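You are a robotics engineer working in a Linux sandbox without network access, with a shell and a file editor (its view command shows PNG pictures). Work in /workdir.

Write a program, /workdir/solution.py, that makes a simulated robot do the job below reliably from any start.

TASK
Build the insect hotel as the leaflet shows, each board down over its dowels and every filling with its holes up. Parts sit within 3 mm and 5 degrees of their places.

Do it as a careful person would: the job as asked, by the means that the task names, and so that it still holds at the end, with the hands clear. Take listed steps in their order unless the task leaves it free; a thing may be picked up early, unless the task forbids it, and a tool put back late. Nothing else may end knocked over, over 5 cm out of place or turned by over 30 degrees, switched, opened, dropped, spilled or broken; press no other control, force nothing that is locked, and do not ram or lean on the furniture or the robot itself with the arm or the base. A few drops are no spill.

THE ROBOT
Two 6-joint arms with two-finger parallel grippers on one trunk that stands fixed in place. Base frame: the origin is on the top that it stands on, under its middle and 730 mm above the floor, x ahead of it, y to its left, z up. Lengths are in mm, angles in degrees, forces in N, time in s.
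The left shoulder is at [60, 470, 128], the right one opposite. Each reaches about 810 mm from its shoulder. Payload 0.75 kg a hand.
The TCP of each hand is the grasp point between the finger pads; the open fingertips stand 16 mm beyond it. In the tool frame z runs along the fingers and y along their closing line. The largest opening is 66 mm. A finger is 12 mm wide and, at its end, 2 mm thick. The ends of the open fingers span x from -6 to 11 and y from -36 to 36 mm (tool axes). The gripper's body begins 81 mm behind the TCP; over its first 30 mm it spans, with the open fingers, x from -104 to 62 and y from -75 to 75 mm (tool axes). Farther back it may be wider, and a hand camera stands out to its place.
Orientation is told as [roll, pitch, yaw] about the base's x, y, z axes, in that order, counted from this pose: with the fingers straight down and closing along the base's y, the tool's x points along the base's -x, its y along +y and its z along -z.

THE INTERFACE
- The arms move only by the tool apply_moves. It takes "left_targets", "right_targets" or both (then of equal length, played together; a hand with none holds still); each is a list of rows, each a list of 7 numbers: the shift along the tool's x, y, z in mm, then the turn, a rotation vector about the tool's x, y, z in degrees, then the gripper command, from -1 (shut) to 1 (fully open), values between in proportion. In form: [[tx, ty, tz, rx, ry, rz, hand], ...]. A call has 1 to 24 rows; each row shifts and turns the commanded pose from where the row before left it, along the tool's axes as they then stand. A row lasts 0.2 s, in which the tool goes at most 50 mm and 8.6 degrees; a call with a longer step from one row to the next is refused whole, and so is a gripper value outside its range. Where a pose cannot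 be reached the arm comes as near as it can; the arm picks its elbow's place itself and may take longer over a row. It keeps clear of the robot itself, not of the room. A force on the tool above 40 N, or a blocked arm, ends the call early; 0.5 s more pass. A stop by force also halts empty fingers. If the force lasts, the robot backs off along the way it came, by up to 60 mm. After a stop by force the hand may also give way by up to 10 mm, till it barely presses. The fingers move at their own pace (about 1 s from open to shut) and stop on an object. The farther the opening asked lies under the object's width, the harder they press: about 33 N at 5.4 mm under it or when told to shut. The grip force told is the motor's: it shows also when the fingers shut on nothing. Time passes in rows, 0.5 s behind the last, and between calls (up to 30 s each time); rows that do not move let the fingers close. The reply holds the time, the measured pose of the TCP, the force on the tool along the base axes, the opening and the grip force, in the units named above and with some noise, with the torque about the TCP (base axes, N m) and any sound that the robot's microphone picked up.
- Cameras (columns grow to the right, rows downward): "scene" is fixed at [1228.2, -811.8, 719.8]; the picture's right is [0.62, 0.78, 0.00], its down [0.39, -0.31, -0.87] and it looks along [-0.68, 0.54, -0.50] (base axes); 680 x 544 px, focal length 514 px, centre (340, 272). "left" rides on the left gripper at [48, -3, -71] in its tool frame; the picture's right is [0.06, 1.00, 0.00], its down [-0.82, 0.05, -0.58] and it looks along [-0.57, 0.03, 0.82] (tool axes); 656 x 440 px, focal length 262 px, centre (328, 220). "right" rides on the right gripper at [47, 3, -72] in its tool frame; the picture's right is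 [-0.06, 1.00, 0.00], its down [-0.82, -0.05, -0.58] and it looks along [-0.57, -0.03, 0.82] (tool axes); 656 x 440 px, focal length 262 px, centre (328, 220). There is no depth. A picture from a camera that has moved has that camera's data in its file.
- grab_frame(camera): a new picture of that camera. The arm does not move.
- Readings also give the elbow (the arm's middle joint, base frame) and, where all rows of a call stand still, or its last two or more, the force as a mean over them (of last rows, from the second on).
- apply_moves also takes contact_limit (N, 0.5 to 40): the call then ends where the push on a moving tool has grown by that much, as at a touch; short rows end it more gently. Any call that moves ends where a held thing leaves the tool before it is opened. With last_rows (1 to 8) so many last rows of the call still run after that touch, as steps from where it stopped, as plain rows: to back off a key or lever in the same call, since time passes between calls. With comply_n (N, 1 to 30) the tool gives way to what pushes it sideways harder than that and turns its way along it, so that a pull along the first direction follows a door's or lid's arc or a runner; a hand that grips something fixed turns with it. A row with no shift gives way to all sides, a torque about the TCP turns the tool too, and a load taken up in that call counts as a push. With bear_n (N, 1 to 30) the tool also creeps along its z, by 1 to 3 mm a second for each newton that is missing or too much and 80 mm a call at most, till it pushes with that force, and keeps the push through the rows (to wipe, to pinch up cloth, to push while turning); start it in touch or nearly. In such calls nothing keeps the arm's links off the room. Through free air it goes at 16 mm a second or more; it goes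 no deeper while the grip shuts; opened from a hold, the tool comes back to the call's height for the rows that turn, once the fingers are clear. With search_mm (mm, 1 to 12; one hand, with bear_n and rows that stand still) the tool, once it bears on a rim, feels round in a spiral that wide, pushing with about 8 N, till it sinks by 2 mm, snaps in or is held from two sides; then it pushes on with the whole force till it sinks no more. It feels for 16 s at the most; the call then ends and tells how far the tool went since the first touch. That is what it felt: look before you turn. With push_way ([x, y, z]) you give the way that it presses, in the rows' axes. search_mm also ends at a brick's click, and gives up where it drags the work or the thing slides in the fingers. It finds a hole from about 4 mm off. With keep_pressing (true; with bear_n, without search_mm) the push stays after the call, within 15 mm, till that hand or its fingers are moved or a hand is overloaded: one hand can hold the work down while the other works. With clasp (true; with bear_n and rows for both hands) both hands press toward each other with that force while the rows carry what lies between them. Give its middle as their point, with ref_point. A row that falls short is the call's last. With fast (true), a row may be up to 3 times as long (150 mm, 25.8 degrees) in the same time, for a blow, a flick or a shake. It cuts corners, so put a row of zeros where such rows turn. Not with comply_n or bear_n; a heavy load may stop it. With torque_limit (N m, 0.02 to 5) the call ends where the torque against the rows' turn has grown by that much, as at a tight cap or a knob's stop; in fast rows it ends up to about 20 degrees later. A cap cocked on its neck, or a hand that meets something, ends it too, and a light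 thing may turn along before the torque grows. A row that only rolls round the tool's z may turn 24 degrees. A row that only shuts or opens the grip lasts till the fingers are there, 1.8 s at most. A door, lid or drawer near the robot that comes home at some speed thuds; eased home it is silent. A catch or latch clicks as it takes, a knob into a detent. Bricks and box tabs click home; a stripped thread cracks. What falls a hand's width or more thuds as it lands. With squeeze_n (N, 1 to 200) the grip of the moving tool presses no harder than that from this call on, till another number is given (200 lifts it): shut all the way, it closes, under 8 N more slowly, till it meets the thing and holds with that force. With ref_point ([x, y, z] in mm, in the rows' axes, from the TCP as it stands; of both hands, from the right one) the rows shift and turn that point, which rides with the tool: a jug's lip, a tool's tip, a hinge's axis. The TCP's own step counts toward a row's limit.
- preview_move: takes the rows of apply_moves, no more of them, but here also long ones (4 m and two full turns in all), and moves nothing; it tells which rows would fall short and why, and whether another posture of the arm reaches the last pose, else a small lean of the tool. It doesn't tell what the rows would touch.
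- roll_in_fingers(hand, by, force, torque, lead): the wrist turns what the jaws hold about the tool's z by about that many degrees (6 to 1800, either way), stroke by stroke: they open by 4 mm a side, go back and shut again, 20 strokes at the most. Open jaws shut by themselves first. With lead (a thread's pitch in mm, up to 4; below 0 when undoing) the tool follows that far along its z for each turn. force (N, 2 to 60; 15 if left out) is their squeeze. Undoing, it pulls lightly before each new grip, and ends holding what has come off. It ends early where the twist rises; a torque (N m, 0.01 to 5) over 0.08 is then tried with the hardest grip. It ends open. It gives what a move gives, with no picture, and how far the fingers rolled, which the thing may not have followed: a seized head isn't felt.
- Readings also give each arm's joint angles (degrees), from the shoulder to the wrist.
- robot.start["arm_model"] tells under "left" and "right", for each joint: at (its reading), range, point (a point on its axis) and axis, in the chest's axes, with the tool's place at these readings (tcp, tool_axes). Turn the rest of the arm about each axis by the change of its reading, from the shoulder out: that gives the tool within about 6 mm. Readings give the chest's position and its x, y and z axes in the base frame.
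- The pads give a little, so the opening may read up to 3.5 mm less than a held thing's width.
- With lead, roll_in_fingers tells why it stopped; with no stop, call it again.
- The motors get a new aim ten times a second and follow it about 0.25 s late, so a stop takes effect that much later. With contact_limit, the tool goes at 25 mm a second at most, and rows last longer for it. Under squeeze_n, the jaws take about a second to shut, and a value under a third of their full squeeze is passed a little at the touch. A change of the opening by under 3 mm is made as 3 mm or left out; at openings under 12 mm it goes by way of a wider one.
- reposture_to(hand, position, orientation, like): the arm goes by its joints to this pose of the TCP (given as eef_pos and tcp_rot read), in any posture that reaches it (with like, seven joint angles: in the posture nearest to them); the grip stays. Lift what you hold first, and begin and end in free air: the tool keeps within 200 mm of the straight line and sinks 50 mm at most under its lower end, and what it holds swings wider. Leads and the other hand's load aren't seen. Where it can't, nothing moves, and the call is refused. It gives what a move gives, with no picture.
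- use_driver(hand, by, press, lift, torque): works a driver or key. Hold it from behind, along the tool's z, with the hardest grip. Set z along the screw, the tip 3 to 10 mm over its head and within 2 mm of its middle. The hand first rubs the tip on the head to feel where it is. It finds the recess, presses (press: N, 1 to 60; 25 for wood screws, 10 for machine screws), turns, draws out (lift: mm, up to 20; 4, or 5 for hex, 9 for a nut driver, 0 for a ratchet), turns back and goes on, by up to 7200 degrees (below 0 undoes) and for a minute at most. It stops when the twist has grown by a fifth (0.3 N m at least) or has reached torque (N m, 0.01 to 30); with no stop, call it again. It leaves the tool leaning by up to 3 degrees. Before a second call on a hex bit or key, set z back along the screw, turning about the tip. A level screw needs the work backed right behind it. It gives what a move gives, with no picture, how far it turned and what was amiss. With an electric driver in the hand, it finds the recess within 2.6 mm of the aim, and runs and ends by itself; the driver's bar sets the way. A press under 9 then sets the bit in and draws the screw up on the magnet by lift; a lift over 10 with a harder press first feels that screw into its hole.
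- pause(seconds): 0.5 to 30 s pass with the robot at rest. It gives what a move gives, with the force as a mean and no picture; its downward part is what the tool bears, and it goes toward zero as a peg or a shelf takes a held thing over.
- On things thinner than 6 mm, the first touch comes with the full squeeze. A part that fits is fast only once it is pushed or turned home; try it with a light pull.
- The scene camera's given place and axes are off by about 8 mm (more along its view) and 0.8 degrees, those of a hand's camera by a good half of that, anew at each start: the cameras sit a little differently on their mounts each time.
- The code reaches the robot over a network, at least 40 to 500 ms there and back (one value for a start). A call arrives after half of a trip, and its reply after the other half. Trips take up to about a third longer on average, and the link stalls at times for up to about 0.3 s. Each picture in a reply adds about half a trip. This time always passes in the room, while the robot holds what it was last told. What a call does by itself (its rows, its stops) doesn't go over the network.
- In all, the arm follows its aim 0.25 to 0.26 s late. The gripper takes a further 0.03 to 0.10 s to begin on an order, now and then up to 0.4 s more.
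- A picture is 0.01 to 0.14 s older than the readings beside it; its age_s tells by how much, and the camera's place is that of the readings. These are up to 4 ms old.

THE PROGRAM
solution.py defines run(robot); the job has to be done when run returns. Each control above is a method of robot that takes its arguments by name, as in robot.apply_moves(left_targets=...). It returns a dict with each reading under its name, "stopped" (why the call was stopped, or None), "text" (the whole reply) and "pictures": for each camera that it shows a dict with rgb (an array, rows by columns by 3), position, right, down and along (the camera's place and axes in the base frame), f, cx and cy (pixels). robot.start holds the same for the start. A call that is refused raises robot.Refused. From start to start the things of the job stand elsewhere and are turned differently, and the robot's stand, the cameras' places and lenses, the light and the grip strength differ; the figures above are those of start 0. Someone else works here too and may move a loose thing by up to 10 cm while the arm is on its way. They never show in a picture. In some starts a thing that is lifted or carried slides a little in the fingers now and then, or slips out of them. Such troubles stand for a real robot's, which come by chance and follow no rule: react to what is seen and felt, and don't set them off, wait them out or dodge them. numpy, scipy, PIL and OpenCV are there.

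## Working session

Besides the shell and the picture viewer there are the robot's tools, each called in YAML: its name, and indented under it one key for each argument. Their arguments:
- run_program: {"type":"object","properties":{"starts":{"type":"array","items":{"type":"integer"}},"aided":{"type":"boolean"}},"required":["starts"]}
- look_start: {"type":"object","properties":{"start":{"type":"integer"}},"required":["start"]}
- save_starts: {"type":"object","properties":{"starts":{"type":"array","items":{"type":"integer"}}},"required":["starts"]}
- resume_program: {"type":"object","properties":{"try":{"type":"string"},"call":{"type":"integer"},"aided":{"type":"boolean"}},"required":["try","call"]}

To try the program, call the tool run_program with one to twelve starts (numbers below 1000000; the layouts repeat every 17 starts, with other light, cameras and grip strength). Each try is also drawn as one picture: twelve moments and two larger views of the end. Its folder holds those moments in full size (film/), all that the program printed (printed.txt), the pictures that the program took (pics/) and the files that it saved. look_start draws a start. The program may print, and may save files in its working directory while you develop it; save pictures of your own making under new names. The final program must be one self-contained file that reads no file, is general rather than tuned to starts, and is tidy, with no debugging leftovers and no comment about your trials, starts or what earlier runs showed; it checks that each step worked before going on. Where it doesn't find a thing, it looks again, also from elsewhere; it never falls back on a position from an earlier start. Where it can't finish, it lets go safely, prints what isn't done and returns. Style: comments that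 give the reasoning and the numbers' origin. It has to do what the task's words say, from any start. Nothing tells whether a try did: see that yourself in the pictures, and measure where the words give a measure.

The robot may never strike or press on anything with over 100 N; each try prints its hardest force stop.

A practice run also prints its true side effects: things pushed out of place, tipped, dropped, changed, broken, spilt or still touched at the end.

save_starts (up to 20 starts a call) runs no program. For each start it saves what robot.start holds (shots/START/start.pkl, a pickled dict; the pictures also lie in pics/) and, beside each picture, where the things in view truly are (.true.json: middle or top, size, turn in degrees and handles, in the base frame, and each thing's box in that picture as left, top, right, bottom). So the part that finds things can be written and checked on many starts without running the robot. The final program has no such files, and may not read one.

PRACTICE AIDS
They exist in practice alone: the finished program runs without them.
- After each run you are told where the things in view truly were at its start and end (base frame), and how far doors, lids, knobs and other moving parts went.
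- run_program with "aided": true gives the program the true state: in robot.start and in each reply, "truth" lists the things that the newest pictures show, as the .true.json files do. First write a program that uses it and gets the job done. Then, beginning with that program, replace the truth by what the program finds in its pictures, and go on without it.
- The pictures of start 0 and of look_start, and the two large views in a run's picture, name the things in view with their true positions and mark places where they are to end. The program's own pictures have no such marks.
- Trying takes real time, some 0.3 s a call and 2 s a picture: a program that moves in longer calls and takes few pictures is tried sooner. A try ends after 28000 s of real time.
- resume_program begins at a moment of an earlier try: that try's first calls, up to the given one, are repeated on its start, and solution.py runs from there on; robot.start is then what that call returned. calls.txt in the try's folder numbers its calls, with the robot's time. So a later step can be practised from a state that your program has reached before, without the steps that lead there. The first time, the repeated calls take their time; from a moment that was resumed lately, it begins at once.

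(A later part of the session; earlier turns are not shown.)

View /workdir/runs/051_start541/film.png

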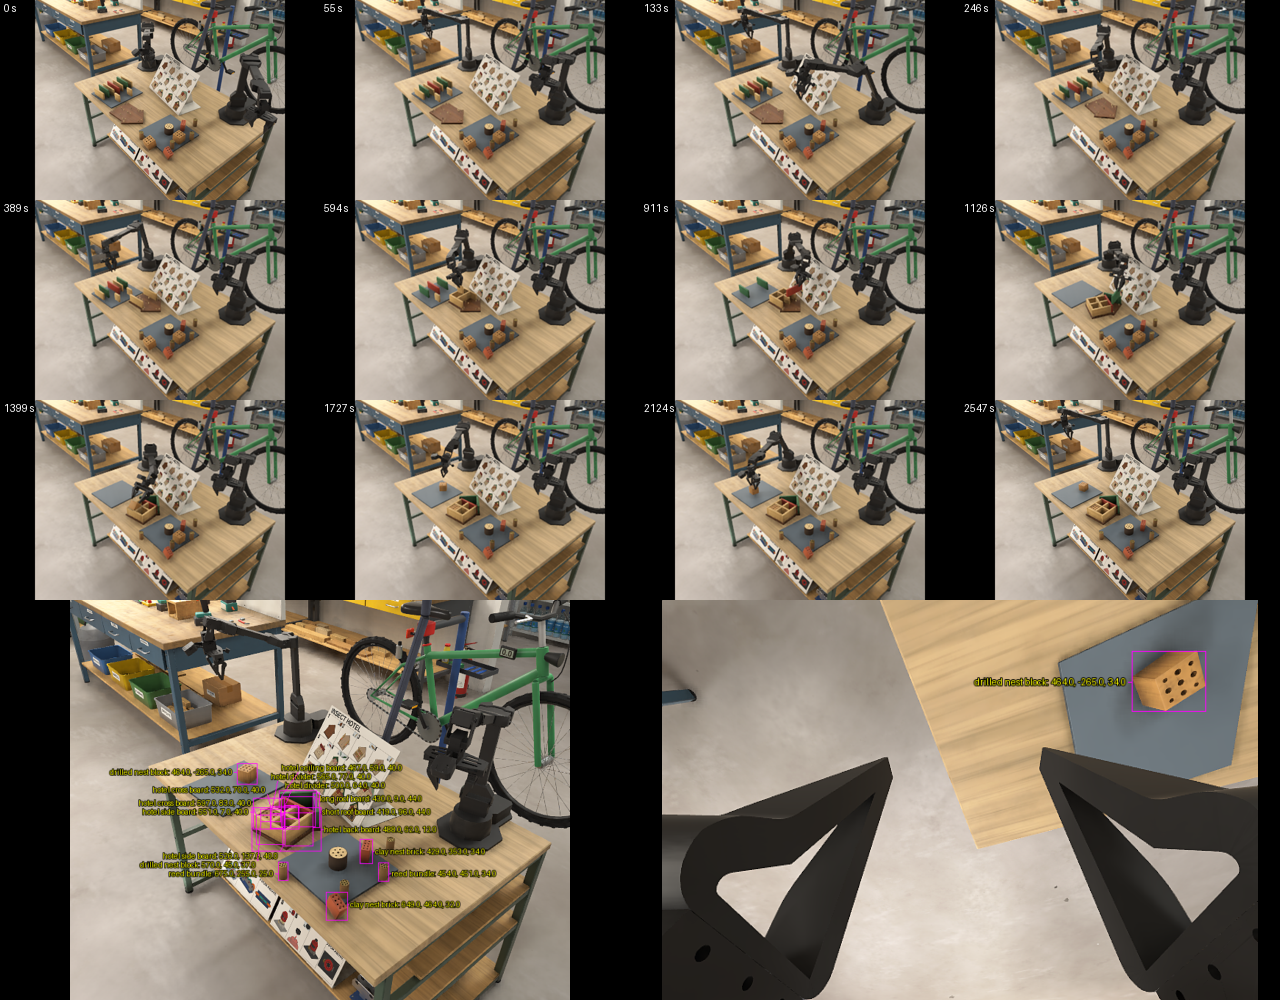

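View /workdir/runs/051_start539/film.png

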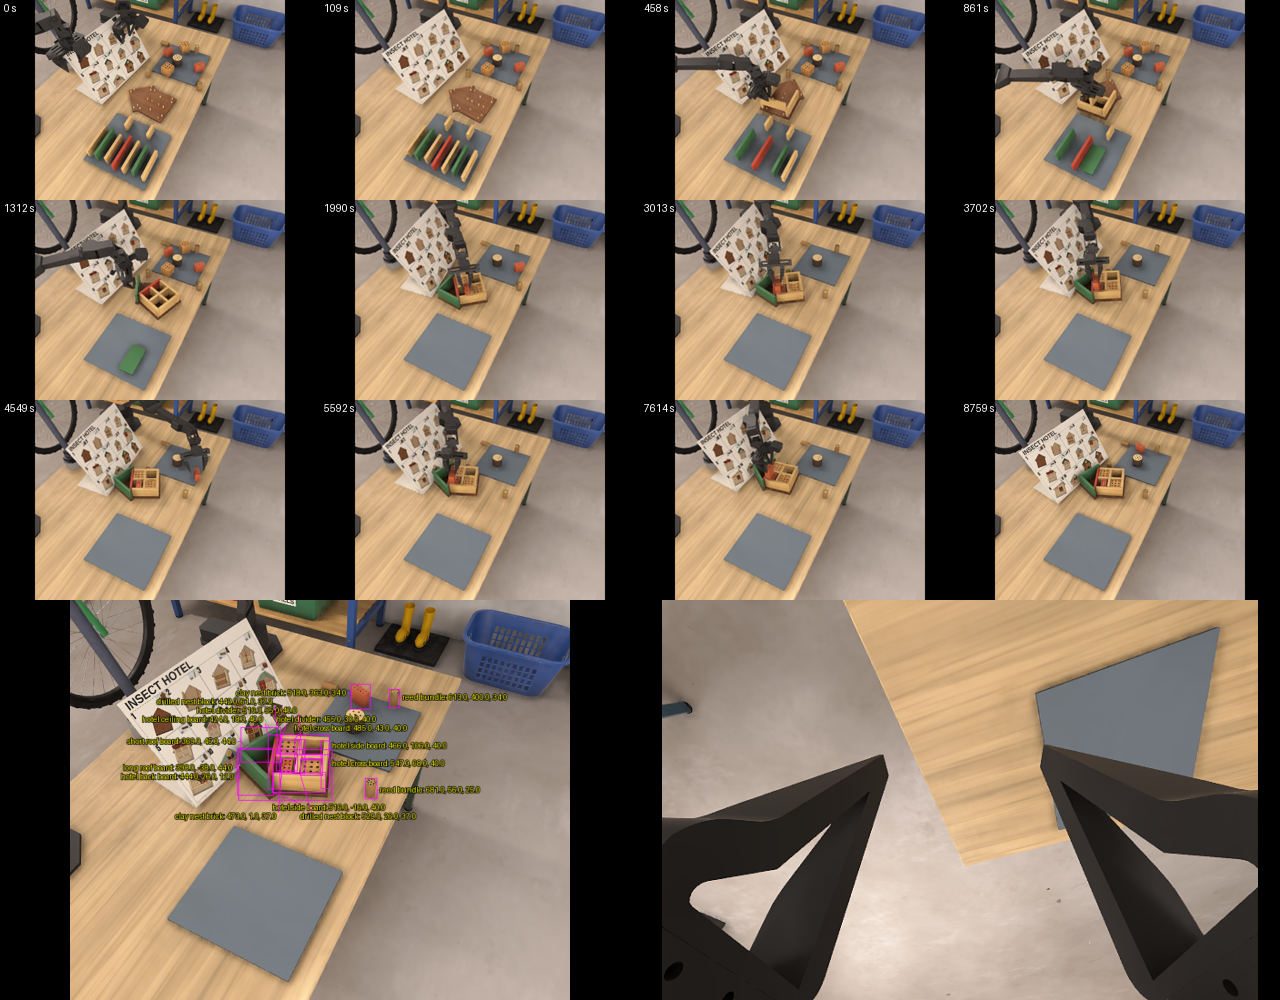

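```bash
cd /workdir && wc -l src/60_job.py && sed -n '/def guide/,$p' src/60_job.py
```

```text
1016 src/60_job.py
    def guide(self, arm, goal):
        """The way to the walls that can guide the held part in, and its pose when it touches them.

        That works best towards the robot, so in a cell that place is kept free till the last.
        """
        kind, shoulder = arm.held.kind, place(inv(self.hotel.T), SHOULDER[arm.side]) * [1, 1, 0]
        if kind == 'log':
            return 1.4 * Y, shifted(goal, 2.5 * Y)
        if kind in BOARDS:
            way = goal[:3, 0] * np.sign(goal[:3, 0] @ shoulder)
            return way, shifted(goal, way)
        cell = 33 * np.sign(goal[:3, 3]) * [1, 1, 0]
        free = [GOALS[n][1][:3, 3] for n in self.todo if GOALS[n][0] == kind and norm(GOALS[n][1][:3, 3] - cell) < 27]
        if len(free) < 4:
            # Once a bundle is in the cell, there is no way past it from one corner to the opposite one.
            free = [spot for spot in free if norm(spot - goal[:3, 3]) < 30]
        spot = min(free, key=lambda spot: norm(spot - shoulder))
        way = np.sign(spot - cell + 0.001 * (shoulder - cell)) * [1, 1, 0]
        return way, shifted(goal, spot - goal[:3, 3] + 0.5 * way)

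    def lean_in(self, arm, goal, rim):
        """Starts the held part between walls of this height that leave it about a millimetre to spare.

        It dips in with one corner, is drawn against the walls there and rights itself as it goes down.
        """
        way, start = self.guide(arm, goal)
        foot = place(start, arm.held.shape.foot)
        corner, outward = foot[(foot @ way).argmax()], self.hotel.T[:3, :3] @ way

        def at(height, lean, twist):
            T = twisted(start, np.r_[(rim + height) * Z - 2.5 * way, lean * np.cross(Z, way)], corner)
            return twisted(T, np.r_[0, 0, 0, 0, 0, twist])

        # Leaning away from the robot takes more reach than there may be.
        lean = next((lean for lean in (3.5, 2) if arm.reaches(self.holding(arm, at(6, lean, 0)), 2)), 0.7)
        # A little wriggling of the wrist finds the right turn for what is square.
        square = arm.held.kind in ('block', 'brick')
        wriggles = 1.5 * square * np.outer((0, 0, 0, 0, 1, 1, -1, -1, 1, 1, -1, -1, 0), np.eye(6)[5])
        for attempt, twist in enumerate(square * np.array((0, 0, 0.8, -0.8))):
            if not self.hover(arm, at(6, lean, twist), attempt > 0):
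                break
            arm.settle(self.holding(arm, at(2, lean, twist)), 0.8, 3)
            arm.sink(max((arm.T - self.holding(arm, at(-3.5, lean, twist)))[2, 3], 1))
            path = np.array([arm.joints_for(self.holding(arm, at(-3 - 1.2 * k, lean * (1 - k / 11.7), twist)))
                             for k in (0, 0, *range(11))])
            # The hotel would slide at some 1.5 N.
            arm.follow(path - path[0] + arm.q + arm.veer(3.2 * outward) + wriggles, rest=2, tie=0, push=0.3 * outward)
            if self.aim(arm, touched=True) < rim - 8:
                return True
            arm.relax()
        return False

    def start_in(self, arm, goal):
        """Lowers the held part past its neighbours' rims, and a board then over its dowels; tells whether it went."""
        kind, lift = arm.held.kind, let_go_height(arm.held.kind)
        hover = arm.above(self.holding(arm, goal, lift * Z), 86 - lift)
        # From a little further back the camera sees much more of the hotel.
        back = shifted(hover, -45 * unit(hover[:3, 0] * [-1, -1, 0]))
        arm.travel(back if arm.reaches(back) else hover, self.scene())
        self.aim(arm, anew=True)
        end = self.holding(arm, goal, lift * Z)
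        if not arm.reaches(end, 7) or arm.clearance(arm.joints_for(end), [self.hotel], arm.opening + 8) < -1.5:
            raise Trouble(f'the {kind} has slid too far in the fingers')
        arm.follow(arm.line(arm.T, arm.above(end, 78 - lift), 20), rest=0)
        aside, rim = self.entry(kind, goal)
        if kind in BETWEEN:
            passed = self.lean_in(arm, goal, rim)
        else:
            passed = not rim or self.peck(arm, shifted(goal, aside), rim + 3, 42)
        return passed and (kind not in BOARDS or self.peck(arm, goal, THICK + 3, 3))

    def insert(self, arm, goal):
        """Puts the held part into the hotel. What won't go in is lifted out and measured afresh."""
        kind = arm.held.kind
        for _ in range(3):
            if self.start_in(arm, goal):
                break
            arm.relax()
            arm.rise(max(95 - (arm.T @ arm.held.T)[2, 3], 1))
        else:
            raise Trouble(f'the {kind} does not go in')
        lift = let_go_height(kind)
        # It is let go as low as the opening fingers find room.
        while lift:
            lower = arm.joints_for(self.holding(arm, goal, (lift - 2) * Z))
            if arm.clearance(lower, [self.hotel], arm.opening + 10) <= 0.5:
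                break
            lift -= 2
        # Bricks and reeds are pushed against their walls, to leave room for the next.
        corner = np.sign(goal[:3, 3] - 33 * np.sign(goal[:3, 3])) * [1, 1, 0] * (kind in CORNERED)
        if corner.any():
            arm.slide(self.holding(arm, goal, (lift + 12) * Z - corner), 6, tie=0)
        way = self.hotel.T[:3, :3] @ corner
        path = arm.line(arm.T, self.holding(arm, goal, (lift - 1.5) * Z), 6)
        arm.follow(path + arm.veer(1.5 * way), rest=2, tie=0, push=0.2 * way)
        self.let_go(arm)
        arm.rise(55)
        arm.gap = WIDE
        self.lost = self.middle()
        if not self.check(arm, Thing(SHAPES[kind], goal, kind), 0.5):
            raise Trouble(f'the {kind} is not in its place')

    def side_views(self, arm, target, distance, things, angle):
        """Two views of a point, from either side so that heights tell."""
        views = []
        for swing in (angle, -angle):
            T = arm.vantage(target, distance, things, swing, 18)
            if T is not None:
                arm.travel(T, things)
                views.append(arm.look())
        return views

    def look_into(self, arm, point, distance, hiding, angle=55):
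        """Side views of a point of the hotel, posed in its frame."""
        others = [Thing(part.shape, self.hotel.T @ part.T) for part in hiding]
        views = self.side_views(arm, place(self.hotel.T, point), distance, self.scene() + others, angle)
        for view in views:
            self.track(view, [Thing(part.shape, self.hotel.T @ part.T) for part in hiding])
            view.T = inv(self.hotel.T) @ view.T
        return views

    def measure(self, part, views):
        """Fits a part that is in the hotel; gives the fit, how far the part stands proud, and where it does."""
        rest = Thing(hotel_shape([other for other in self.built if other is not part]), np.eye(4))
        fit = refit(Thing(BUILT_IN[part.kind], part.T, part.kind), views, [rest], (1.5, 1.5, 5, 1, 1, 1.5), 2,
                    0.4 * bool(BUILT_IN[part.kind].solids))
        top = place(fit.T, SHAPES[part.kind].foot * 0.6 + SIZES[part.kind][2] * Z)
        proud = top[:, 2] - THICK - SIZES[part.kind][2]
        return fit, proud.max(), place(self.hotel.T, top[proud > proud.max() - 1.5].mean(0))

    def check(self, arm, part, share):
        """Tells whether at least this share of a part shows in its place; if so, sees that it sits and counts it as built."""
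        # The log's dark bark hardly shows against the shade in the gable.
        share *= 0.65 if part.kind == 'log' else 1
        for push in (5, 12, 20, None):
            for distance, angle in ((170, 55), (135, 25)):
                fit, proud, point = self.measure(part, self.look_into(arm, place(part.T, 50 * Z), distance, [part], angle))
                off = (place(fit.T, 35 * Z) - place(part.T, 35 * Z)) * [1, 1, 0]
                if fit.share > share + 0.05 and fit.count > 20 and norm(off) < 6:
                    break
            if fit.share < share or fit.count < 20:
                return False
            if proud < 2 and norm(off) < 6:
                break
            found = Thing(part.shape, self.hotel.T @ fit.T, part.kind)
            if push is None or norm(off) > 6 and part.kind not in CORNERED + ROUND:
                self.loose.append(found)
                self.lost = None
                raise Trouble(f'the {part.kind} does not sit')
            if norm(off) > 6:
                self.coax(arm, found, part.T)
            else:
                self.poke(arm, point + 10 * Z, -10 * Z, -(min(push, 8) if part.kind == 'reeds' else push) * Z)
        if part.kind not in BOARDS:
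            part.T = flat(*place(fit.T, 40 * Z)[:2], bearing(fit.T[:, 0]), THICK)
        self.built.append(part)
        self.todo.pop(0)
        self.hotel.shape, self.lost = hotel_shape(self.built), None
        return True

    def pointing(self, arm, point):
        """A tool pose in which the shut fingertips are at this point and the hand is clear of the hotel."""
        options = [(swing, tilt) for swing in range(-90, 91, 30) for tilt in range(0, 50, 5)]
        poses = np.array([tool(point, arm.heading(point) + swing, tilt) for swing, tilt in options])
        costs = arm.strain(poses) + arm.strain(shifted(poses, 30 * Z)) + abs(np.array(options)) @ (0.05, 0.2)
        costs += self.jitter(len(costs))
        for n in np.flatnonzero(np.isfinite(costs)):
            q = arm.joints_for(poses[n])
            costs[n] += 20 * max(4 - arm.clearance(q, self.scene(), 0), 0)
            costs[n] += np.inf if arm.clearances(q, [self.leaflet, POST], 0)[1:].min() < 10 else 0
        if np.isinf(costs).all():
            raise Trouble('the fingertips cannot get there')
        return poses[costs.argmin()]

    def point_at(self, arm, point):
        """Comes down to a point with the shut fingers."""
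        T, arm.gap = self.pointing(arm, point), 0
        arm.travel(shifted(T, 30 * Z), self.scene())
        arm.slide(shifted(T, 3 * Z), 8)
        arm.settle(T, 1, 2)
        return T

    def leave(self, arm):
        arm.relax()
        arm.rise(50)
        arm.gap = WIDE

    def poke(self, arm, point, step, push):
        """From a point, the shut fingers go on by a step, pushing with a force."""
        T = self.point_at(arm, point)
        arm.follow(arm.line(arm.T, shifted(T, step), 5), rest=4, tie=0, push=push)
        self.leave(arm)

    def coax(self, arm, part, goal):
        """Draws a filling that stands loose in its cell to its place. Pressed at its hind edge, it does not tip.

        The soft arm would spring too far at one go, so its pull is raised little by little till the fingertips are there.
        """
        top = place(part.T, 50 * Z)
        way = (place(self.hotel.T @ goal, 50 * Z) - top) * [1, 1, 0]
        self.point_at(arm, top - 8 * unit(way) + 2 * Z)
        arm.sink(7)
        arm.send([arm.aim + arm.bend(arm.q, -3 * Z)])
        # The fingertips slip, so they go further than the part should; bricks and reeds have walls to stop at.
        end = place(arm.T, TIP) + way + (3 if part.kind in CORNERED else 1.5) * unit(way)
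        for _ in range(60):
            rest = (end - place(arm.T, TIP)) * [1, 1, 0]
            if rest @ unit(way) < 0.3:
                break
            arm.send([arm.aim + arm.veer(0.5 * unit(rest)) + arm.bend(arm.q, 0.06 * unit(rest))])
        self.leave(arm)

    def stray(self, kind):
        """Of the round fillings of a kind that are built in, the one that is farthest off: how far, itself and its goal."""
        parts, found = [part for part in self.built if part.kind == kind], []
        centre = np.mean([place(part.T, 50 * Z) for part in parts], 0)
        views = self.look_into(self.arm, centre, 150, [], 35 + wrap(13 * self.failures, 30))
        for part in parts:
            goal = min((T for other, T in GOALS if other == kind), key=lambda T: norm((T - part.T)[:3, 3]))
            part.T = shifted(goal, hole_shift(views, goal, HOLE_PITCH[kind]))
            found.append((norm((part.T - goal)[:3, 3]), part, goal))
        self.hotel.shape = hotel_shape(self.built)
        return max(found, key=lambda f: f[0])

    def true_up(self, kind):
        """Reeds and log have more room than the 3 mm that are allowed; tells whether they are well within these."""
        self.use(self.worker())
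        off, part, goal = self.stray(kind)
        # The pictures tell it to about 0.3 mm; the limit is eased where drawing does not help.
        if off < min(1.9 + 0.1 * self.failures, 2.6):
            return True
        if self.failures > 12:
            self.faults.append(f'the {kind} stays {off:.1f} mm off its place')
            return True
        self.coax(self.arm, Thing(part.shape, self.hotel.T @ part.T, kind), goal)
        self.failures += 1
        return False

    def inspect(self):
        """Looks the finished hotel over and presses down what has come up; tells whether all sits."""
        self.use(self.worker())
        views = self.look_into(self.arm, MIDDLE + 50 * Z, 200, [])
        for part in self.built:
            fit, proud, point = self.measure(part, views)
            if fit.share > 0.6 and proud > 2.5:
                self.poke(self.arm, point + 10 * Z, -10 * Z, -12 * Z)
                return False
        return True

    # --- Dragging ---

    def drag(self, thing, path, handles):
        """Drags a thing along as much of a path as one grip allows; tells whether that was all of it."""
        def roomy(arm, T):
            poses = T, arm.above(T, 45, way_out(T))
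            return all(arm.clearance(arm.joints_for(T), self.scene(thing), 43) > 10 for T in poses)

        holds, widths, costs = map(np.array, zip(*handles))
        costs = costs + self.jitter(len(costs))
        options, best = [], (np.inf,)
        for arm in (self.left, self.right):
            strain = arm.strain(path[:, None] @ holds, -1)
            for h, length in enumerate(np.isfinite(strain).cumprod(0).sum(0)):
                if length > 1:
                    options.append((costs[h] + strain[:length, h].max() - 30 * length, length, h, arm))
        for cost, length, h, arm in sorted(options, key=lambda option: option[0])[:150]:
            for clear in range(length + 1) if cost < best[0] else ():
                if clear == length or not roomy(arm, path[clear] @ holds[h]):
                    if clear > 1:
                        best = min(best, (cost + 30 * (length - clear), clear, h, arm), key=lambda option: option[0])
                    break
        if len(best) == 1:
            raise Trouble(f'the {thing.kind} has no handle within reach')
        _, length, h, arm = best
        self.seize(arm, thing, holds[h], widths[h])
        hold, lead, opening = inv(thing.T) @ arm.T, np.zeros(6), arm.opening
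        # The arm is soft, so it is led further by what it lags; it bears down a little, so as to lift nothing.
        for first in [*range(1, length, 2), length - 1]:
            poses = [shifted(T, (thing.T - path[0])[2, 3] * Z - Z) @ hold for T in path[first:min(first + 2, length)]]
< truncated lines 281-303 >
...([-95, 0, 0]))
        # Two round dowels carry little torque, so turning is left till there is a wall to hold.
        turning = 14 if self.built else 350
        poses, costs, before = Floor(place(thing.T, centre), self.bench, others, 45).routes(thing.T, outline, turning)
        ends = np.isfinite(costs)
        here = np.flatnonzero(ends & (before < 0))[0]
        totals = np.full(len(costs), np.inf)
        totals[ends] = costs[ends] + bound(poses[ends])
        best = (costs[here] + exact(poses[here]) if exact else totals[here]) - 120, here
        marks = poses[:, :2] @ np.c_[outline[:2], (0, 0), (1, 1)].T
        for count in range(400):
            end = totals.argmin()
            # The search goes on for longer while no pose has served at all.
            if totals[end] >= best[0] - 30 or count > 60 and best[0] < STUCK:
                break
            best = min(best, (costs[end] + exact(poses[end]) if exact else totals[end], end))
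            totals[norm(marks - marks[end], axis=1).sum(1) < 45] = np.inf
        path = [best[1]]
        while before[path[-1]] >= 0:
            path.append(before[path[-1]])
        if len(path) == 1:
            return None
        # The grid's steps are smoothed by a running mean.
        steps = np.c_[poses[path[::-1], :2] @ np.r_[centre, 1], np.unwrap(bearing(poses[path[::-1], :, 0].T), period=360)]
        steps[1:-1] = (steps[:-2] + steps[1:-1] + steps[2:]) / 3
        return np.array([flat(*step, thing.T[2, 3]) @ pose(-centre) for step in steps])

    def hotel_route(self, arm):
        """Where to drag the hotel so that this arm can put in as many as may be of the next parts."""
        numbers = [n for n in self.todo if (n < len(WALLS)) == (self.todo[0] < len(WALLS))]
        shoulder, things = SHOULDER[arm.side] * [1, 1, 0], self.scene(self.hotel)

        def total(costs):
            stuck = np.maximum.accumulate(np.isinf(costs))
            return np.where(stuck, 250, 4 * costs).sum(0) + 2 * STUCK * stuck[0]

        def farther(poses):
            """A drag ends up to 12 mm short."""
            poses = poses.copy()
            poses[..., :3, 3] += 12 * unit(poses[..., :3, 3] - shoulder)
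            return poses

        def bound(poses):
            # Only the distance from the shoulder and the turn against that direction matter.
            away = poses[:, :3, 3] - shoulder
            polar = np.c_[norm(away, axis=1) / 8, wrap(bearing(poses[:, :, 0].T) - bearing(away.T)) / 7.5].round()
            _, first, index = np.unique(polar, axis=0, return_index=True, return_inverse=True)
            costs = []
            for n in numbers:
                kind, goal = GOALS[n]
                fit = fitting_grips(n)
                strain = put_strain(arm, kind, farther(poses[first])[:, None] @ goal @ GRIPS[kind].T[fit])
                costs.append((strain + GRIPS[kind].cost[fit]).min(1))
            return total(np.array(costs))[index.ravel()]

        def exact(T):
            # It also ends some degrees off, which the place has to allow for.
            ends = [farther(T), *(twisted(T, np.r_[0, 0, 0, 0, 0, yaw], place(T, MIDDLE)) for yaw in (-6, 6))]
            return np.mean([total(np.array([(put_costs(arm, n, end, things) + GRIPS[GOALS[n][0]].cost).min() for n in numbers]))
                            for end in ([T] if np.allclose(T, self.hotel.T) else ends)])

        return self.route(self.hotel, bound, exact)

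    def bring_hotel(self):
        path = self.hotel_route(self.worker())
        return path is None or self.drag(self.hotel, path, hotel_handles(self.built))

    def leaflet_route(self):
        """Where to push the leaflet if it stands in the way of the left upper arm, which lies low when it reaches far."""
        shoulder = SHOULDER['left'][:2]
        ways = unit([point[:2] - shoulder for point in [self.places[2]] + [part.T[:3, 3] for part in self.loose]])
        arm = np.concatenate([shoulder + reach * ways for reach in range(100, 341, 40)])
        edge = np.array([np.r_[y * Y + 300 * LEAN, 1] for y in range(-210, 211, 35)])

        def room(poses):
            return KDTree(arm).query(np.swapaxes(poses[..., :2, :] @ edge.T, -1, -2))[0].min(-1)

        if room(self.leaflet.T) < 45:
            return self.route(self.leaflet, lambda poses: 30 * np.maximum(95 - room(poses), 0))
        return None

    def clear_leaflet(self):
        path = self.leaflet_route()
        if path is not None:
            self.leaflet_home = self.leaflet.T if self.leaflet_home is None else self.leaflet_home
            self.drag(self.leaflet, path, leaflet_handles())
        return path is None

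    def return_leaflet(self):
        def astray(poses):
            corners = np.c_[FOOTPRINT, np.zeros(4), np.ones(4)].T
            return norm((poses - self.leaflet_home)[..., :2, :] @ corners, axis=-2).max(-1)

        if self.leaflet_home is None or astray(self.leaflet.T) < 28:
            self.leaflet_home = None
            return True
        path = self.route(self.leaflet, lambda poses: 30 * astray(poses))
        if path is None:
            raise Trouble('the way back is barred for the leaflet')
        self.drag(self.leaflet, path, leaflet_handles())
        return False

    # --- The steps ---

    def jitter(self, count):
        """After a failure the costs are shaken, so that the next try goes another way."""
        return np.random.default_rng(self.failures).uniform(0, 8 * self.failures, count)

    def worker(self):
        """The boards stand on the robot's right, the fillings on its left."""
        return self.right if len(self.built) < len(WALLS) else self.left

    def planner(self, arm, part, goal, at_goal, *without):
        return Planner(arm, part, goal, at_goal, self.rests(arm, part), self.scene(part, *without), self.jitter)

    def next_move(self, arm):
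        """The best move towards the next goal, or None if the part has only been stirred."""
        n = self.todo[0]
        kind, goal = GOALS[n]
        if self.failures % 4 == 3 or np.isinf(put_costs(arm, n, self.hotel.T, self.scene(self.hotel))).all():
            self.bring_hotel()
        at_goal = put_costs(arm, n, self.hotel.T, self.scene(self.hotel))
        if np.isinf(at_goal).all():
            raise Trouble(f'the place of the {kind} is out of reach')
        parts = [part for part in self.loose if part.kind == kind]
        # One that is stuck in the hotel has to come out before another goes in.
        parts = [part for part in parts if self.on_hotel(part)] or parts
        at_goal += self.jitter(len(at_goal))
        for part in parts:
            self.ground(part)
        moves = list(filter(None, (self.planner(arm, part, self.hotel.T @ goal, at_goal).first_move() for part in parts)))
        return min(moves, key=lambda move: move.cost) if moves else self.make_way(parts[self.failures % len(parts)])

    def ground(self, part):
        """Lifts a part that seems to be sunk into its mat or the bench, where the fingers would find no room."""
        points = place(part.T, part.shape.solids[0].points)
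        foot = points[points[:, 2] < points[:, 2].min() + 3]
        sunk = max(-foot[:, 2].min(), depth_in(self.mats, foot).max())
        if 0 < sunk < 5:
            part.T = shifted(part.T, sunk * Z)

    def on_hotel(self, part):
        return depth_in([self.hotel], place(part.T, part.shape.edges[:, 0]) * [1, 1, 0] + THICK / 2 * Z).max() > 3

    def stands_by(self, part, goal):
        """Tells whether a filling has dropped upright into the cell that it shares, near this place."""
        T = inv(self.hotel.T @ goal) @ part.T
        square = part.kind in ROUND or abs(T[0, 0]) > 0.9
        return part.kind in CORNERED and square and T[2, 2] > 0.98 and norm(T[:3, 3]) < 21

    def move_aside(self, part, *without):
        """A move by either arm that puts a part down somewhere else, as if these things were not there; or None."""
        anyhow = np.zeros(len(GRIPS[part.kind].T))
        arms = sorted((self.left, self.right), key=lambda arm: arm is not self.worker())
        moves = (self.planner(arm, part, np.eye(4), anyhow, *without).cheapest(part.T, 1) for arm in arms)
        return next(filter(None, moves), None)

    def make_way(self, part):
        """For a part that is hard to get at, a move of it or of a neighbour that hinders. Failing that, it is stirred."""
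        self.failures += 1
        move = self.move_aside(part)
        near = sorted(self.loose, key=lambda other: norm(other.T[:3, 3] - part.T[:3, 3]))[5:0:-1]
        if not move and self.move_aside(part, *near):
            for other in near:
                rest = [thing for thing in near if thing is not other]
                near = rest if self.move_aside(part, *rest) else near
            move = next(filter(None, map(self.move_aside, near)), None)
        return move or self.stir(part)

    def stir(self, part):
        """Draws a part some way towards free room and easy reach, with the shut fingertips on top of it."""
        centre = place(part.T, part.shape.solids[0].centre)
        arm = min(self.left, self.right, key=lambda arm: norm(centre - SHOULDER[arm.side]))
        others = [thing for thing in self.scene(part) if thing.kind != 'mat']
        steps = np.pad(circle(50, 16), ((0, 0), (0, 1)))
        costs = self.jitter(16) + 0.5 * abs(norm(centre + steps - SHOULDER[arm.side], axis=1) - 430)
        for share in (0.2, 0.6, 1):
            costs += [max(overlap(Thing(part.shape, shifted(part.T, share * step)), o) for o in others) for step in steps]
        step = steps[costs.argmin()]
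        self.use(arm)
        if self.confirm(arm, part):
            line = place(part.T, part.shape.solids[0].centre) + np.outer(range(80), Z)
            self.poke(arm, line[depth_in([part], line) < 0][0], step - 2 * Z, unit(step) - 4 * Z)
        self.forget(part)

    def advance(self):
        """Makes one move towards the next goal; tells whether its part is built in."""
        kind, arm = GOALS[self.todo[0]][0], self.worker()
        if kind not in BOARDS:
            # Of like fillings the farthest comes first.
            like = [n for n in self.todo if GOALS[n][0] == kind]
            self.todo[:len(like)] = sorted(like, key=lambda n: -norm((self.hotel.T @ GOALS[n][1])[:3, 3] - SHOULDER[arm.side]))
        if self.lost is not None and norm((self.lost - self.middle())[:2]) < 150:
            # What has slipped out of the fingers over the hotel may have fallen into its place.
            self.use(arm)
            if self.check(arm, Thing(SHAPES[kind], GOALS[self.todo[0]][1], kind), 0.62):
                return True
        if self.lost is not None:
            self.search(self.lost, SIZES)
            self.lost = None
        if not any(part.kind == kind for part in self.loose):
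            self.find(kind)
        for part, n in itertools.product(self.loose, self.todo):
            if part.kind == GOALS[n][0] == kind and self.stands_by(part, GOALS[n][1]):
                self.todo.sort(key=lambda other: other != n)
                self.use(arm)
                self.coax(arm, part, GOALS[n][1])
                self.forget(part)
                return self.check(arm, Thing(SHAPES[kind], GOALS[n][1], kind), 0.62)
        move = self.next_move(arm)
        if not move:
            return False
        self.take(move.arm, move.part, move.grip, move.skew)
        if move.last:
            self.insert(arm, inv(self.hotel.T) @ move.T)
        else:
            self.set_down(move.arm, move.T)
        return move.last

    def lay_aside(self, arm):
        """Puts the held part down at a free spot, upright if that can be done."""
        rests = self.rests(arm, arm.held)
        holds = rests @ inv(arm.held.T)
        costs = rest_costs(arm, rests, holds) + self.jitter(len(rests))
        for n in np.argsort(costs)[:np.isfinite(costs).sum()]:
            if arm.clearance(arm.joints_for(holds[n]), self.scene()) > 1:
                return self.set_down(arm, rests[n])
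        raise Trouble('there is nowhere to put the part down')

    def free_hand(self):
        """Gets the hand empty and well above everything."""
        arm = self.arm
        if arm.held and arm.opening < abs(arm.held.T[1, :3]) @ SIZES[arm.held.kind] / 2:
            arm.held, self.lost = None, arm.T[:3, 3]
        if not arm.held and arm.gap == 0:
            self.let_go(arm)
        if arm.T[2, 3] < 190:
            arm.rise(190 - arm.T[2, 3])
        if arm.held:
            self.lay_aside(arm)
        arm.gap = WIDE
        return True

    def recover(self):
        spot = self.arm.T[:3, 3] * [1, 1, 0]
        self.free_hand()
        if self.places:
            self.locate(self.hotel)
        if self.bench is not None and self.failures % 4 == 3 and norm(spot - self.middle()) > 150:
            # What keeps going wrong among the loose parts may be due to one that someone has moved.
            self.search(spot, SIZES)

    def persist(self, step):
        """Repeats a step till it tells that it is done; after trouble, from a clean state."""
        self.failures, self.pecks, trouble = 0, 0, None
        for _ in range(24):
            try:
                if trouble:
                    self.recover()
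                trouble = None
                if step():
                    return
            except SETBACKS as error:
                print(f'Setback with {len(self.built)} parts built in: {error}')
                self.failures, trouble = self.failures + 1, error
        raise trouble or Trouble('the step does not come to an end')

    def build(self):
        if self.bench is None:
            self.persist(self.prepare)
            self.persist(self.explore)
        while len(self.built) < len(GOALS):
            if len(self.built) == len(WALLS):
                self.persist(self.clear_leaflet)
            if len(self.built) in (0, 1, len(WALLS)):
                self.persist(self.bring_hotel)
            if len(self.built) == len(GOALS) - 1:
                self.persist(functools.partial(self.true_up, 'reeds'))
            self.persist(self.advance)
        self.persist(self.inspect)
        for kind in ROUND:
            self.persist(functools.partial(self.true_up, kind))

    def finish(self):
        """Frees the hands, puts the leaflet back and parks the arms."""
        for step in (self.free_hand, self.return_leaflet, self.withdraw):
            try:
                self.persist(step)
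            except SETBACKS as error:
                self.faults.append(f'{step.__name__.replace("_", " ")}: {error}')

    def withdraw(self):
        self.park(self.left)
        self.park(self.right)
        return True


def run(robot):
    job = Job(robot)
    try:
        job.build()
    except SETBACKS as error:
        job.faults.append(f'{error}; not built in: {", ".join(GOALS[n][0] for n in job.todo) or "none"}')
    job.finish()
    print('Not done: ' + '; '.join(job.faults) if job.faults else 'The insect hotel is built.')
```

```bash
cd /workdir && sed -n 200,410p src/60_job.py; sed -n '/^class Planner/,$p' src/55_plan.py; grep -n "def rest_costs" -A22 src/55_plan.py
```

```text
                return
        raise Trouble(f'the {thing.kind} is not to be found')

    # --- Taking and putting down ---

    def confirm(self, arm, part):
        """Looks at a part from either side, where it shows better than from over it; tells whether it is there."""
        views = self.side_views(arm, place(part.T, part.shape.solids[0].centre), 210, self.scene(), 45)
        fit = refit(part, views, self.scene(), leeway(part.T, 5, 2.5, 8), 2, 0.4)
        if fit.share < 0.55 or fit.count < 25 or self.clashes(part, fit.T):
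            return False
        part.T, part.faint = fit.T, True
        return True

    def forget(self, part):
        self.loose.remove(part)
        self.lost = part.T[:3, 3]

    def clashes(self, thing, T):
        return any(overlap(Thing(thing.shape, T), other) > 4.5 for other in self.loose if other is not thing)

    def review(self, arm, thing, neighbours):
        """Measures a thing, and if asked those next to it, from where the hand is now."""
        view = arm.look()
        if thing is self.leaflet:
            thing.T = find_leaflet([view], thing.T, 100, 6)[0]
            return
        lean = 0.7 if thing.kind not in SIZES or thing.kind in BOARDS and thing.T[2, 2] > 0.995 else 2.5
        fit = refit(thing, [view], self.scene(), leeway(thing.T, 4, lean, 3), 2, 0.4 * (thing in self.loose))
        if fit.count < 20 or fit.share < 0.45 and thing.faint:
            return
        if fit.share < 0.45 or self.clashes(thing, fit.T):
            if thing in self.loose and (thing.faint or not self.confirm(arm, thing)):
                self.forget(thing)
            raise Trouble(f'the {thing.kind} does not show where it was')
        thing.T = fit.T
        if thing in self.loose:
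            T = righted(Reading(thing.kind, fit.T, [view], self.scene(thing)), [view], self.scene(thing)).thing.T
            if T[:3, 2] @ fit.T[:3, 2] < 0.5:
                thing.T = T
                raise Trouble(f'the {thing.kind} has its holes elsewhere')
        for other in self.loose if neighbours else ():
            if other is not thing and norm(other.T[:3, 3] - thing.T[:3, 3]) < 110:
                fit = Fit(other, [view], self.scene(), leeway(other.T, 4, 1, 2))
                if fit.share > 0.6 and fit.count > 30:
                    other.T = fit.T

    def seize(self, arm, thing, grip, width, skew=np.eye(4)):
        """Shuts the fingers on a thing, with the tool at this pose in the thing's frame."""
        self.use(arm)
        T, way = thing.T @ grip @ skew, way_out(thing.T @ grip)
        # Where there is room, the fingers open wider.
        wide = min(open_for(width) + 24, WIDE)
        roomy = thing in self.loose and arm.clearance(arm.joints_for(T), self.scene(thing), wide) > 8
        arm.gap = wide if roomy else open_for(width)
        top = max((place(thing.T, solid.points) @ way).max() for solid in thing.shape.solids)
        over = min(top - place(T, TIP) @ way, 35) + 8
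        for far in (True, False):
            T = arm.above(T, over + 12 + 18 * far, way)
            # The camera looks ahead of the fingers, so for a wider view the hand draws back along them.
            options = [nudged(T, np.r_[-40 * Z, 0, 0, 0]), arm.above(T, 35)] * far + [T]
            arm.travel(next((T for T in options if arm.reaches(T, 4) and arm.clearance(arm.joints_for(T), self.scene()) > 10), T),
                       self.scene())
            self.review(arm, thing, far)
            T = thing.T @ grip @ skew
            if not arm.reaches(T, 6) or arm.clearance(arm.joints_for(T), self.scene()) < -2.5:
                raise Trouble(f'the {thing.kind} needs another grip')
        arm.settle(arm.above(T, over, way), *((1.2, 3) if arm.gap > width + 5 else (0.4, 5)))
        arm.slide(T, 8, tie=0.5)
        if arm.T[2, 3] < T[2, 3] + 7:
            arm.settle(T, 1.5, 2)
        if arm.T[2, 3] > T[2, 3] + 5:
            if not self.on_hotel(thing):
                self.lost = thing.T[:3, 3]
            raise Trouble(f'a finger came down on something at the {thing.kind}')
        # Reeds in a card sleeve are not to be crushed.
        arm.grip(0, squeeze_n=18 if thing.kind == 'reeds' else 200)
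        if not max(width - 4.5, 1.5) < arm.opening < width + 3:
            if thing.faint:
                self.forget(thing)
            raise Trouble(f'the fingers missed the {thing.kind}')

    def take(self, arm, part, g, k):
        grips = GRIPS[part.kind]
        self.seize(arm, part, grips.T[g], grips.width[g], SKEWED[k])
        # The fingers centre and square the part; only the misses in their own plane remain.
        miss = offset(part.T @ grips.T[g] @ SKEWED[k], arm.T) * [1, 0, 1, 0, 1, 0]
        self.loose.remove(part)
        arm.held = Thing(IN_HAND[part.kind], inv(nudged(grips.T[g], miss)), part.kind)
        arm.rise(90)

    def watch(self, arm, spread):
        """Measures how the held part lies in the fingers; gives the picture, the part as it shows, and how well."""
        view, held = arm.look(), arm.held
        # It can slide and swing between the pads, but hardly move across them.
        normal, fits = abs(held.T[1, :3]), []
        for swing in (0, 10, -10, 20, -20, 32, -32):
            part = Thing(held.shape, arm.T @ twisted(held.T, np.r_[0, 0, 0, swing * Y], TIP - 7 * Z), held.kind)
            fit = refit(part, [view], self.scene(), spread * np.r_[3 - 2 * normal, 1 + 3 * normal], 3 / spread, 0.4)
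            fits.append((fit.worth - 4 * bool(swing), fit))
            if fits[0][1].share > (0.8 if spread == 1 else 0.6):
                break
        fit = max(fits, key=lambda f: f[0])[1]
        part.T, held.T = fit.T, inv(arm.T) @ fit.T
        return view, part, fit.share > 0.4 or fit.count < 25

    def let_go(self, arm):
        arm.relax()
        arm.grip(min(WIDE, arm.opening + 10))
        arm.held = None

    def rests(self, arm, part):
        """Poses in which a part can be put down, at some free and level places within easy reach."""
        floor = Floor(SHOULDER[arm.side], self.bench, [thing for thing in self.scene(part) if thing.kind != 'mat'], 5)
        on_mat = np.zeros(floor.room.shape, np.uint8)
        for mat in self.mats:
            floor.paint(on_mat, place(mat.T, mat.shape.foot))
        room = np.minimum(floor.room - 22, np.maximum(floor.distance(on_mat), floor.distance(1 - on_mat)) - 10)
        points = np.dstack([floor.plan.xy, MAT * on_mat])
        # Pine shows better against a mat than against the bench.
        worth = np.minimum(floor.room, 120) + 2 * np.minimum(room - SIZES[part.kind].max() / 2, 0) + 50 * on_mat
        worth -= 0.2 * abs(norm(points - SHOULDER[arm.side] * [1, 1, 0], axis=2) - 450)
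        worth -= 0.08 * norm(points - self.middle(), axis=2)
        # Beside the trunk the arm would be in its own way.
        worth[(room < 25) | (norm(points, axis=2) < 270) | (points[..., 0] < 60)] = -np.inf
        rests, outline = [], SHAPES[part.kind].edges[::4, 0]
        for _ in range(5):
            x, y, z = points[np.unravel_index(worth.argmax(), worth.shape)]
            rests += [flat(x, y, yaw, z) @ rest for stance in STANCES if stance.kind == part.kind and np.isfinite(worth.max())
                      for rest in stance.rests for yaw in range(0, 360, 20)]
            worth[norm(floor.plan.xy - (x, y), axis=2) < 90] = -np.inf
        return np.reshape([T for T in rests if sample(room, floor.plan.cells(place(T, outline))).min() > 0], (-1, 4, 4))

    def set_down(self, arm, T):
        """Puts the held part down on the bench at this pose."""
        arm.travel(arm.above(T @ inv(arm.held.T), 70), self.scene())
        self.watch(arm, 1)
        arm.slide(shifted(T, 17 * Z) @ inv(arm.held.T))
        arm.settle(shifted(T, 15 * Z) @ inv(arm.held.T), 1.5, 2)
        arm.sink(32)
        part = Thing(SHAPES[arm.held.kind], shifted(T, [0, 0, (arm.T @ arm.held.T)[2, 3] - T[2, 3]]), arm.held.kind)
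        self.let_go(arm)
        self.loose.append(part)
        arm.rise(80, unit(Z - arm.T[:3, 2]))

    # --- Building ---

    def entry(self, kind, goal):
        """The small shift at which a part passes its neighbours with the most room, and how high they are."""
        edges = SHAPES[kind].edges[:, 0]
        rim = place(goal, np.r_[edges[edges[:, 2] < 1], SHAPES[kind].foot]) + 40 * Z
        near = [part for part in self.built if depth_in([part], rim).max() > -7]
        shifts = np.pad(Plan((0, 0), 4, 0.25).xy.reshape(-1, 1, 2), ((0, 0), (0, 0), (0, 1)))
        crowding = 0.03 * norm(shifts[:, 0], axis=1)
        for part in near:
            crowding += np.exp(depth_in([part], (rim + shifts).reshape(-1, 3)).reshape(len(shifts), -1).max(1) / 1.2)
        return shifts[crowding.argmin(), 0], max([SIZES[part.kind][2] for part in near], default=0)

    def track(self, view, hiding, anew=True):
        """Places the hotel by a picture in which these things may hide some of it.

        While the arm keeps its posture, the hotel can only slide; that helps where little of it shows.
        """
        things = self.scene() + hiding
        fit = refit(self.hotel, [view], things, (2, 2, 1.5, 0.4, 0.4, 0.7) if anew else (1.5, 1.5, 0.12, 0.06, 0.06, 0.6))
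        if fit.share < 0.6:
            other = hunt(self.hotel, view, things)
            if other.share * min(other.count, fit.count) > (fit.share + 0.08) * fit.count:
                fit = other
        if fit.share < 0.3:
            raise Trouble('the hotel is not where it was')
        self.hotel.T = fit.T

    def aim(self, arm, touched=False, anew=False):
        """Measures the held part and the hotel in one picture; gives the height of the part's foot over the floor."""
        view, part, seen = self.watch(arm, 1 if touched or anew else 0.2)
        if not seen:
            raise Trouble(f'the {part.kind} does not show in the fingers as it should')
        if anew:
            options = [np.eye(4), *flips(part.kind)]
            holes = np.array([hole_worth(Thing(SHAPES[part.kind], part.T @ flip), [view], []) for flip in options])
            if holes[0] <= 0 and holes.max() > holes[0] + 4:
                arm.held.T = arm.held.T @ options[holes.argmax()]
                raise Trouble(f'the {part.kind} has its holes elsewhere')
        self.track(view, [part], anew)
        return place(inv(self.hotel.T) @ part.T, part.shape.foot)[:, 2].max() - THICK

    def holding(self, arm, T, shift=0):
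        """The tool pose that brings the held part to this pose in the hotel's frame."""
        return self.hotel.T @ shifted(T, shift * np.ones(3)) @ inv(arm.held.T)

    def hover(self, arm, T, touched):
        """Takes the held part to a pose in the hotel's frame and measures anew; tells whether it got about there."""
        arm.slide(self.holding(arm, T))
        self.aim(arm, touched)
        foot = arm.held.shape.foot
        return norm(place(arm.T @ arm.held.T, foot) - place(self.hotel.T @ T, foot), axis=1).max() < 9

    def peck(self, arm, T, top, bottom):
        """Lowers the held part upright. The arm scatters by about as much as the fit allows, so it may take some tries."""
        for attempt in range(7):
            if not self.hover(arm, shifted(T, (top + 2) * Z), attempt > 0):
                break
            # A foot that is hidden may be measured 2 mm off, so further tries spread out like a sunflower's seeds.
            feel = rot('Z', 137.5 * self.pecks) @ X * 0.4 * math.sqrt(max(self.pecks % 28 - 2, 0))
            arm.settle(self.holding(arm, T, top * Z + feel), 0.4, 4)
            if arm.sink(top - bottom, attempt) and self.aim(arm, touched=True) < bottom + 6:
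                return True
            self.pecks += 1
        return False

class Planner:
    """Finds a part's way to its goal, by way of some resting poses if need be."""

    def __init__(self, arm, part, goal, at_goal, rests, things, jitter):
        self.arm, self.part, self.goal, self.rests, self.things = arm, part, goal, rests, things
        self.grips = grips = GRIPS[part.kind]
        self.costs = grips.cost + jitter(len(grips.cost))
        self.twins = np.where(grips.family[:, None] == grips.family, at_goal, np.inf).argmin(1)
        at_rest = np.full((len(rests), len(grips.T)), np.inf)
        for costs, rest in zip(at_rest, rests):
            level = (abs(grips.T[:, :3, 1] @ rest[2, :3]) < 0.1) & (grips.T[:, :3, 2] @ rest[2, :3] < 0.1)
            costs[level] = rest_costs(arm, rest, rest @ grips.T[level]) + self.costs[level]
        at_rest += jitter(len(at_rest))[:, None]
        # Working back from the goal: the cost of going on from each resting pose and grip, with so many moves to come.
        self.onward = [np.where(grips.family[self.twins] == grips.family, at_goal[self.twins], np.inf)[None]]
        for _ in range(3):
            self.onward.append(at_rest + (at_rest + self.onward[-1].min(0, initial=np.inf)).min(1)[:, None])
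        self.known = {}

    def room(self, T, g):
        return self.arm.clearance(self.arm.joints_for(T), self.things, open_for(self.grips.width[g]))

    def leads_on(self, rest, g, moves):
        if not np.isfinite(self.onward[moves][rest, g]) or self.room(self.rests[rest] @ self.grips.T[g], g) < 2:
            return False
        if (rest, moves) not in self.known:
            self.known[rest, moves] = self.cheapest(self.rests[rest], moves - 1)
        return self.known[rest, moves] is not None

    def cheapest(self, T, moves):
        """The best move from this pose after which so many more are needed, or None."""
        grips, best, part = self.grips, None, Thing(self.part.shape, T)
        picks = (T @ grips.T)[:, None] @ SKEWED
        # Fingers that close at a slant have to lever the part off the bench.
        totals = (self.arm.strain(picks) + 1.5 * abs(SKEWS) + 40 * abs(picks[..., 2, 1]) + 1000 * moves
                  + (self.costs + self.onward[moves].min(0, initial=np.inf))[:, None])
        # Askew, one finger reaches less deep than the other.
        totals[np.outer(grips.width / 2, np.tan(np.radians(abs(SKEWS)))) > grips.depth[:, None] - 5] = np.inf
        # A few points of the hand weed out most grips that have no room.
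        g, k = np.nonzero(np.isfinite(totals))
        coarse = FINGER[::13]
        few = np.reshape([both_fingers(coarse, open_for(width)) for width in grips.width[g]], (len(g), 2 * len(coarse), 3))
        few = few @ np.swapaxes(picks[g, k, :3, :3], 1, 2) + picks[g, k, None, :3, 3]
        depths = depth_in(self.things + [part], few.reshape(-1, 3), 1).reshape(few.shape[:2])
        totals[g, k] += np.where(depths.max(1) > 0, np.inf, 0)
        for g, k in zip(*np.unravel_index(np.argsort(totals, None)[:500], totals.shape)):
            limit = best.cost if best else np.inf
            if totals[g, k] >= limit:
                break
            fingers = place(picks[g, k], np.concatenate(both_fingers(FINGER, open_for(grips.width[g]))))
            if depth_in([part], fingers).max() > -min(2, (WIDE - grips.width[g]) / 3):
                continue
            room = self.room(picks[g, k], g)
            for out in (12, 28, 50) if room > 1.2 else ():
                room = min(room, self.room(self.arm.above(picks[g, k], out, way_out(T @ grips.T[g])), g))
            cost = totals[g, k] + 5 * max(6 - room, 0)
            if room > 1.2 and cost < limit:
                if moves == 0:
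                    best = Move(self.arm, self.part, cost, g, k, self.goal @ grips.T[self.twins[g]] @ inv(grips.T[g]), True)
                for rest in np.argsort(self.onward[moves][:, g])[:12] if moves else ():
                    if self.leads_on(rest, g, moves):
                        best = Move(self.arm, self.part, cost, g, k, self.rests[rest], False)
                        break
        return best

    def first_move(self):
        return next(filter(None, (self.cheapest(self.part.T, moves) for moves in range(4))), None)


class Floor:
    """The bench from above: how far each point is from the things and from the bench's edge."""

    def __init__(self, centre, bench, things, overhang):
        self.plan = Plan(centre, 640, 5)
        taken = np.zeros(self.plan.xy.shape[:2], np.uint8)
        for thing in things:
            for solid in thing.shape.solids:
                self.paint(taken, place(thing.T, solid.points))
        for shoulder in SHOULDER.values():
            self.paint(taken, circle(110, 16, shoulder[:2]))
        top = self.paint(np.zeros_like(taken), bench)
        self.room = np.minimum(self.distance(1 - taken), self.distance(top) - self.distance(1 - top) + overhang)

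    def paint(self, image, points):
        return cv2.fillConvexPoly(image, cv2.convexHull(self.plan.cells(points).round().astype(np.int32)), 1)

    def distance(self, mask):
        return self.plan.cell * cv2.distanceTransform(mask, cv2.DIST_L2, 5) - self.plan.cell / 2

    def routes(self, T, outline, turning):
        """The poses to which an outline at T can be dragged, the cost of getting there, and each one's forerunner.

        The floor's centre is the point that it turns about. The grid has steps of 10 mm, which cost 10,
        and of 7.5 degrees, whose cost is given.
        """
        centre, steps, yaws = self.plan.corner + 640, np.arange(-36, 37), np.arange(48) * 7.5
        rim = np.array([p for a, b in zip(outline, np.roll(outline, 1, 0)) for p, _ in strokes(a, b, 10)] + list(outline))
        turned = np.array([twisted(T, np.r_[0, 0, 0, 0, 0, yaw], np.r_[centre, 0]) for yaw in yaws])
        room = np.full((48, 73, 73), np.inf)
        for layer, P in zip(room, turned):
            for column, row in self.plan.cells(place(P, np.c_[rim, 0 * rim[:, 0]])).round().astype(int):
                np.minimum(layer, self.room[row - 72:row + 73:2, column - 72:column + 73:2], out=layer)
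        free = np.pad(room[:, 1:-1, 1:-1] >= min(5, room[0, 36, 36]), ((0, 0), (1, 1), (1, 1)))
        number, nodes = np.cumsum(free).reshape(free.shape) - 1, np.argwhere(free)
        toll, links = 1 + (np.maximum(25 - room[free], 0) / 6)**2, []
        for step in itertools.product((-1, 0, 1), repeat=3):
            other = tuple(((nodes + step) % free.shape).T)
            here = np.flatnonzero(free[other])
            links.append((norm(np.multiply(step, (turning, 10, 10))) * toll[number[other][here]], here, number[other][here]))
        lengths, sources, ends = map(np.concatenate, zip(*links))
        cost, before = dijkstra(csr_matrix((lengths, (sources, ends)), (len(nodes),) * 2),
                                indices=number[0, 36, 36], return_predecessors=True)
        poses = turned[nodes[:, 0]]
        poses[:, :2, 3] += 10 * steps[nodes[:, :0:-1]]
        return poses, cost + 10 * toll, before


def hotel_handles(built):
    """Where the hotel can be held for dragging, as (tool pose, width, cost): by two dowels or by a wall."""
    handles = []
    for a, b in itertools.permutations(bare_dowels(built), 2):
        if norm(a - b) < 51:
            for tilt in range(0, 56, 5):
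                tip = np.r_[(a + b) / 2 + tilt / 30 * unit(b - a)[::-1] * [1, -1], THICK + 2 + tilt / 12]
                handles.append((tool(tip, bearing(b - a) - 90, tilt), norm(a - b) + 6))
    for part in built[:len(WALLS)]:
        length, _, height = SIZES[part.kind]
        for x, heading, tilt in itertools.product((-0.28, 0, 0.28) if length > 100 else (0,), (0, 180), range(0, 46, 5)):
            handles.append((part.T @ tool(np.array([x * length, 0, height - 15]), heading, tilt), THICK))
    hotel = [Thing(hotel_shape(built), np.eye(4))]
    return [(T, width, 0.1 * norm(T[:2, 3] - MIDDLE[:2]) - 10 * T[2, 2] + 500 * (width != THICK)) for T, width in handles
            if depth_in(hotel, place(T, hand_points(open_for(width)))).max() < -1.6]


def leaflet_handles():
    """The card is pinched by its faces, at its top edge."""
    return [(pose(R=rot('Y', -30)) @ tool(np.array([-1.5, y, 277]), heading, tilt), 3.0, 0.2 * abs(y) + 0.2 * abs(tilt))
            for y in range(-180, 181, 30) for heading in (90, -90) for tilt in range(-30, 46, 15)]
78:def rest_costs(arm, rest, hold):
79-    """The cost of putting a part down, for poses of the part and of the tool. The more upright it is, the better."""
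80-    return 2 * arm.strain(shifted(hold, 5 * Z), -3) + 30 * (1 - rest[..., 2, 2])
81-
82-
83-@functools.cache
84-def fitting_grips(n):
85-    """The grips with which the hand has room among the earlier parts when it puts in the nth."""
86-    (kind, goal), grips = GOALS[n], GRIPS[GOALS[n][0]]
87-    earlier = [Thing(hotel_shape([Thing(SHAPES[kind], T) for kind, T in GOALS[:n]]), np.eye(4))]
88-    hands = shifted(goal, let_go_height(kind) * Z) @ grips.T
89-    return [g for g in np.flatnonzero(grips.family >= 0)
90-            if depth_in(earlier, place(hands[g], hand_points(grips.width[g] + 10))).max() < -2]
91-
92-
93-def put_costs(arm, n, hotel, things):
94-    """The cost of putting in the nth part by each grip, with the hotel at this pose among these things."""
95-    (kind, goal), fit = GOALS[n], fitting_grips(n)
96-    hands, costs = hotel @ goal @ GRIPS[kind].T, np.full(len(GRIPS[kind].T), np.inf)
97-    costs[fit] = put_strain(arm, kind, hands[fit])
98-    tall = [thing for thing in things if thing.kind not in SIZES and thing.kind != 'mat']
99-    for g in np.flatnonzero(np.isfinite(costs)):
100-        room = arm.clearance(arm.joints_for(shifted(hands[g], let_go_height(kind) * Z)), tall, WIDE)
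```

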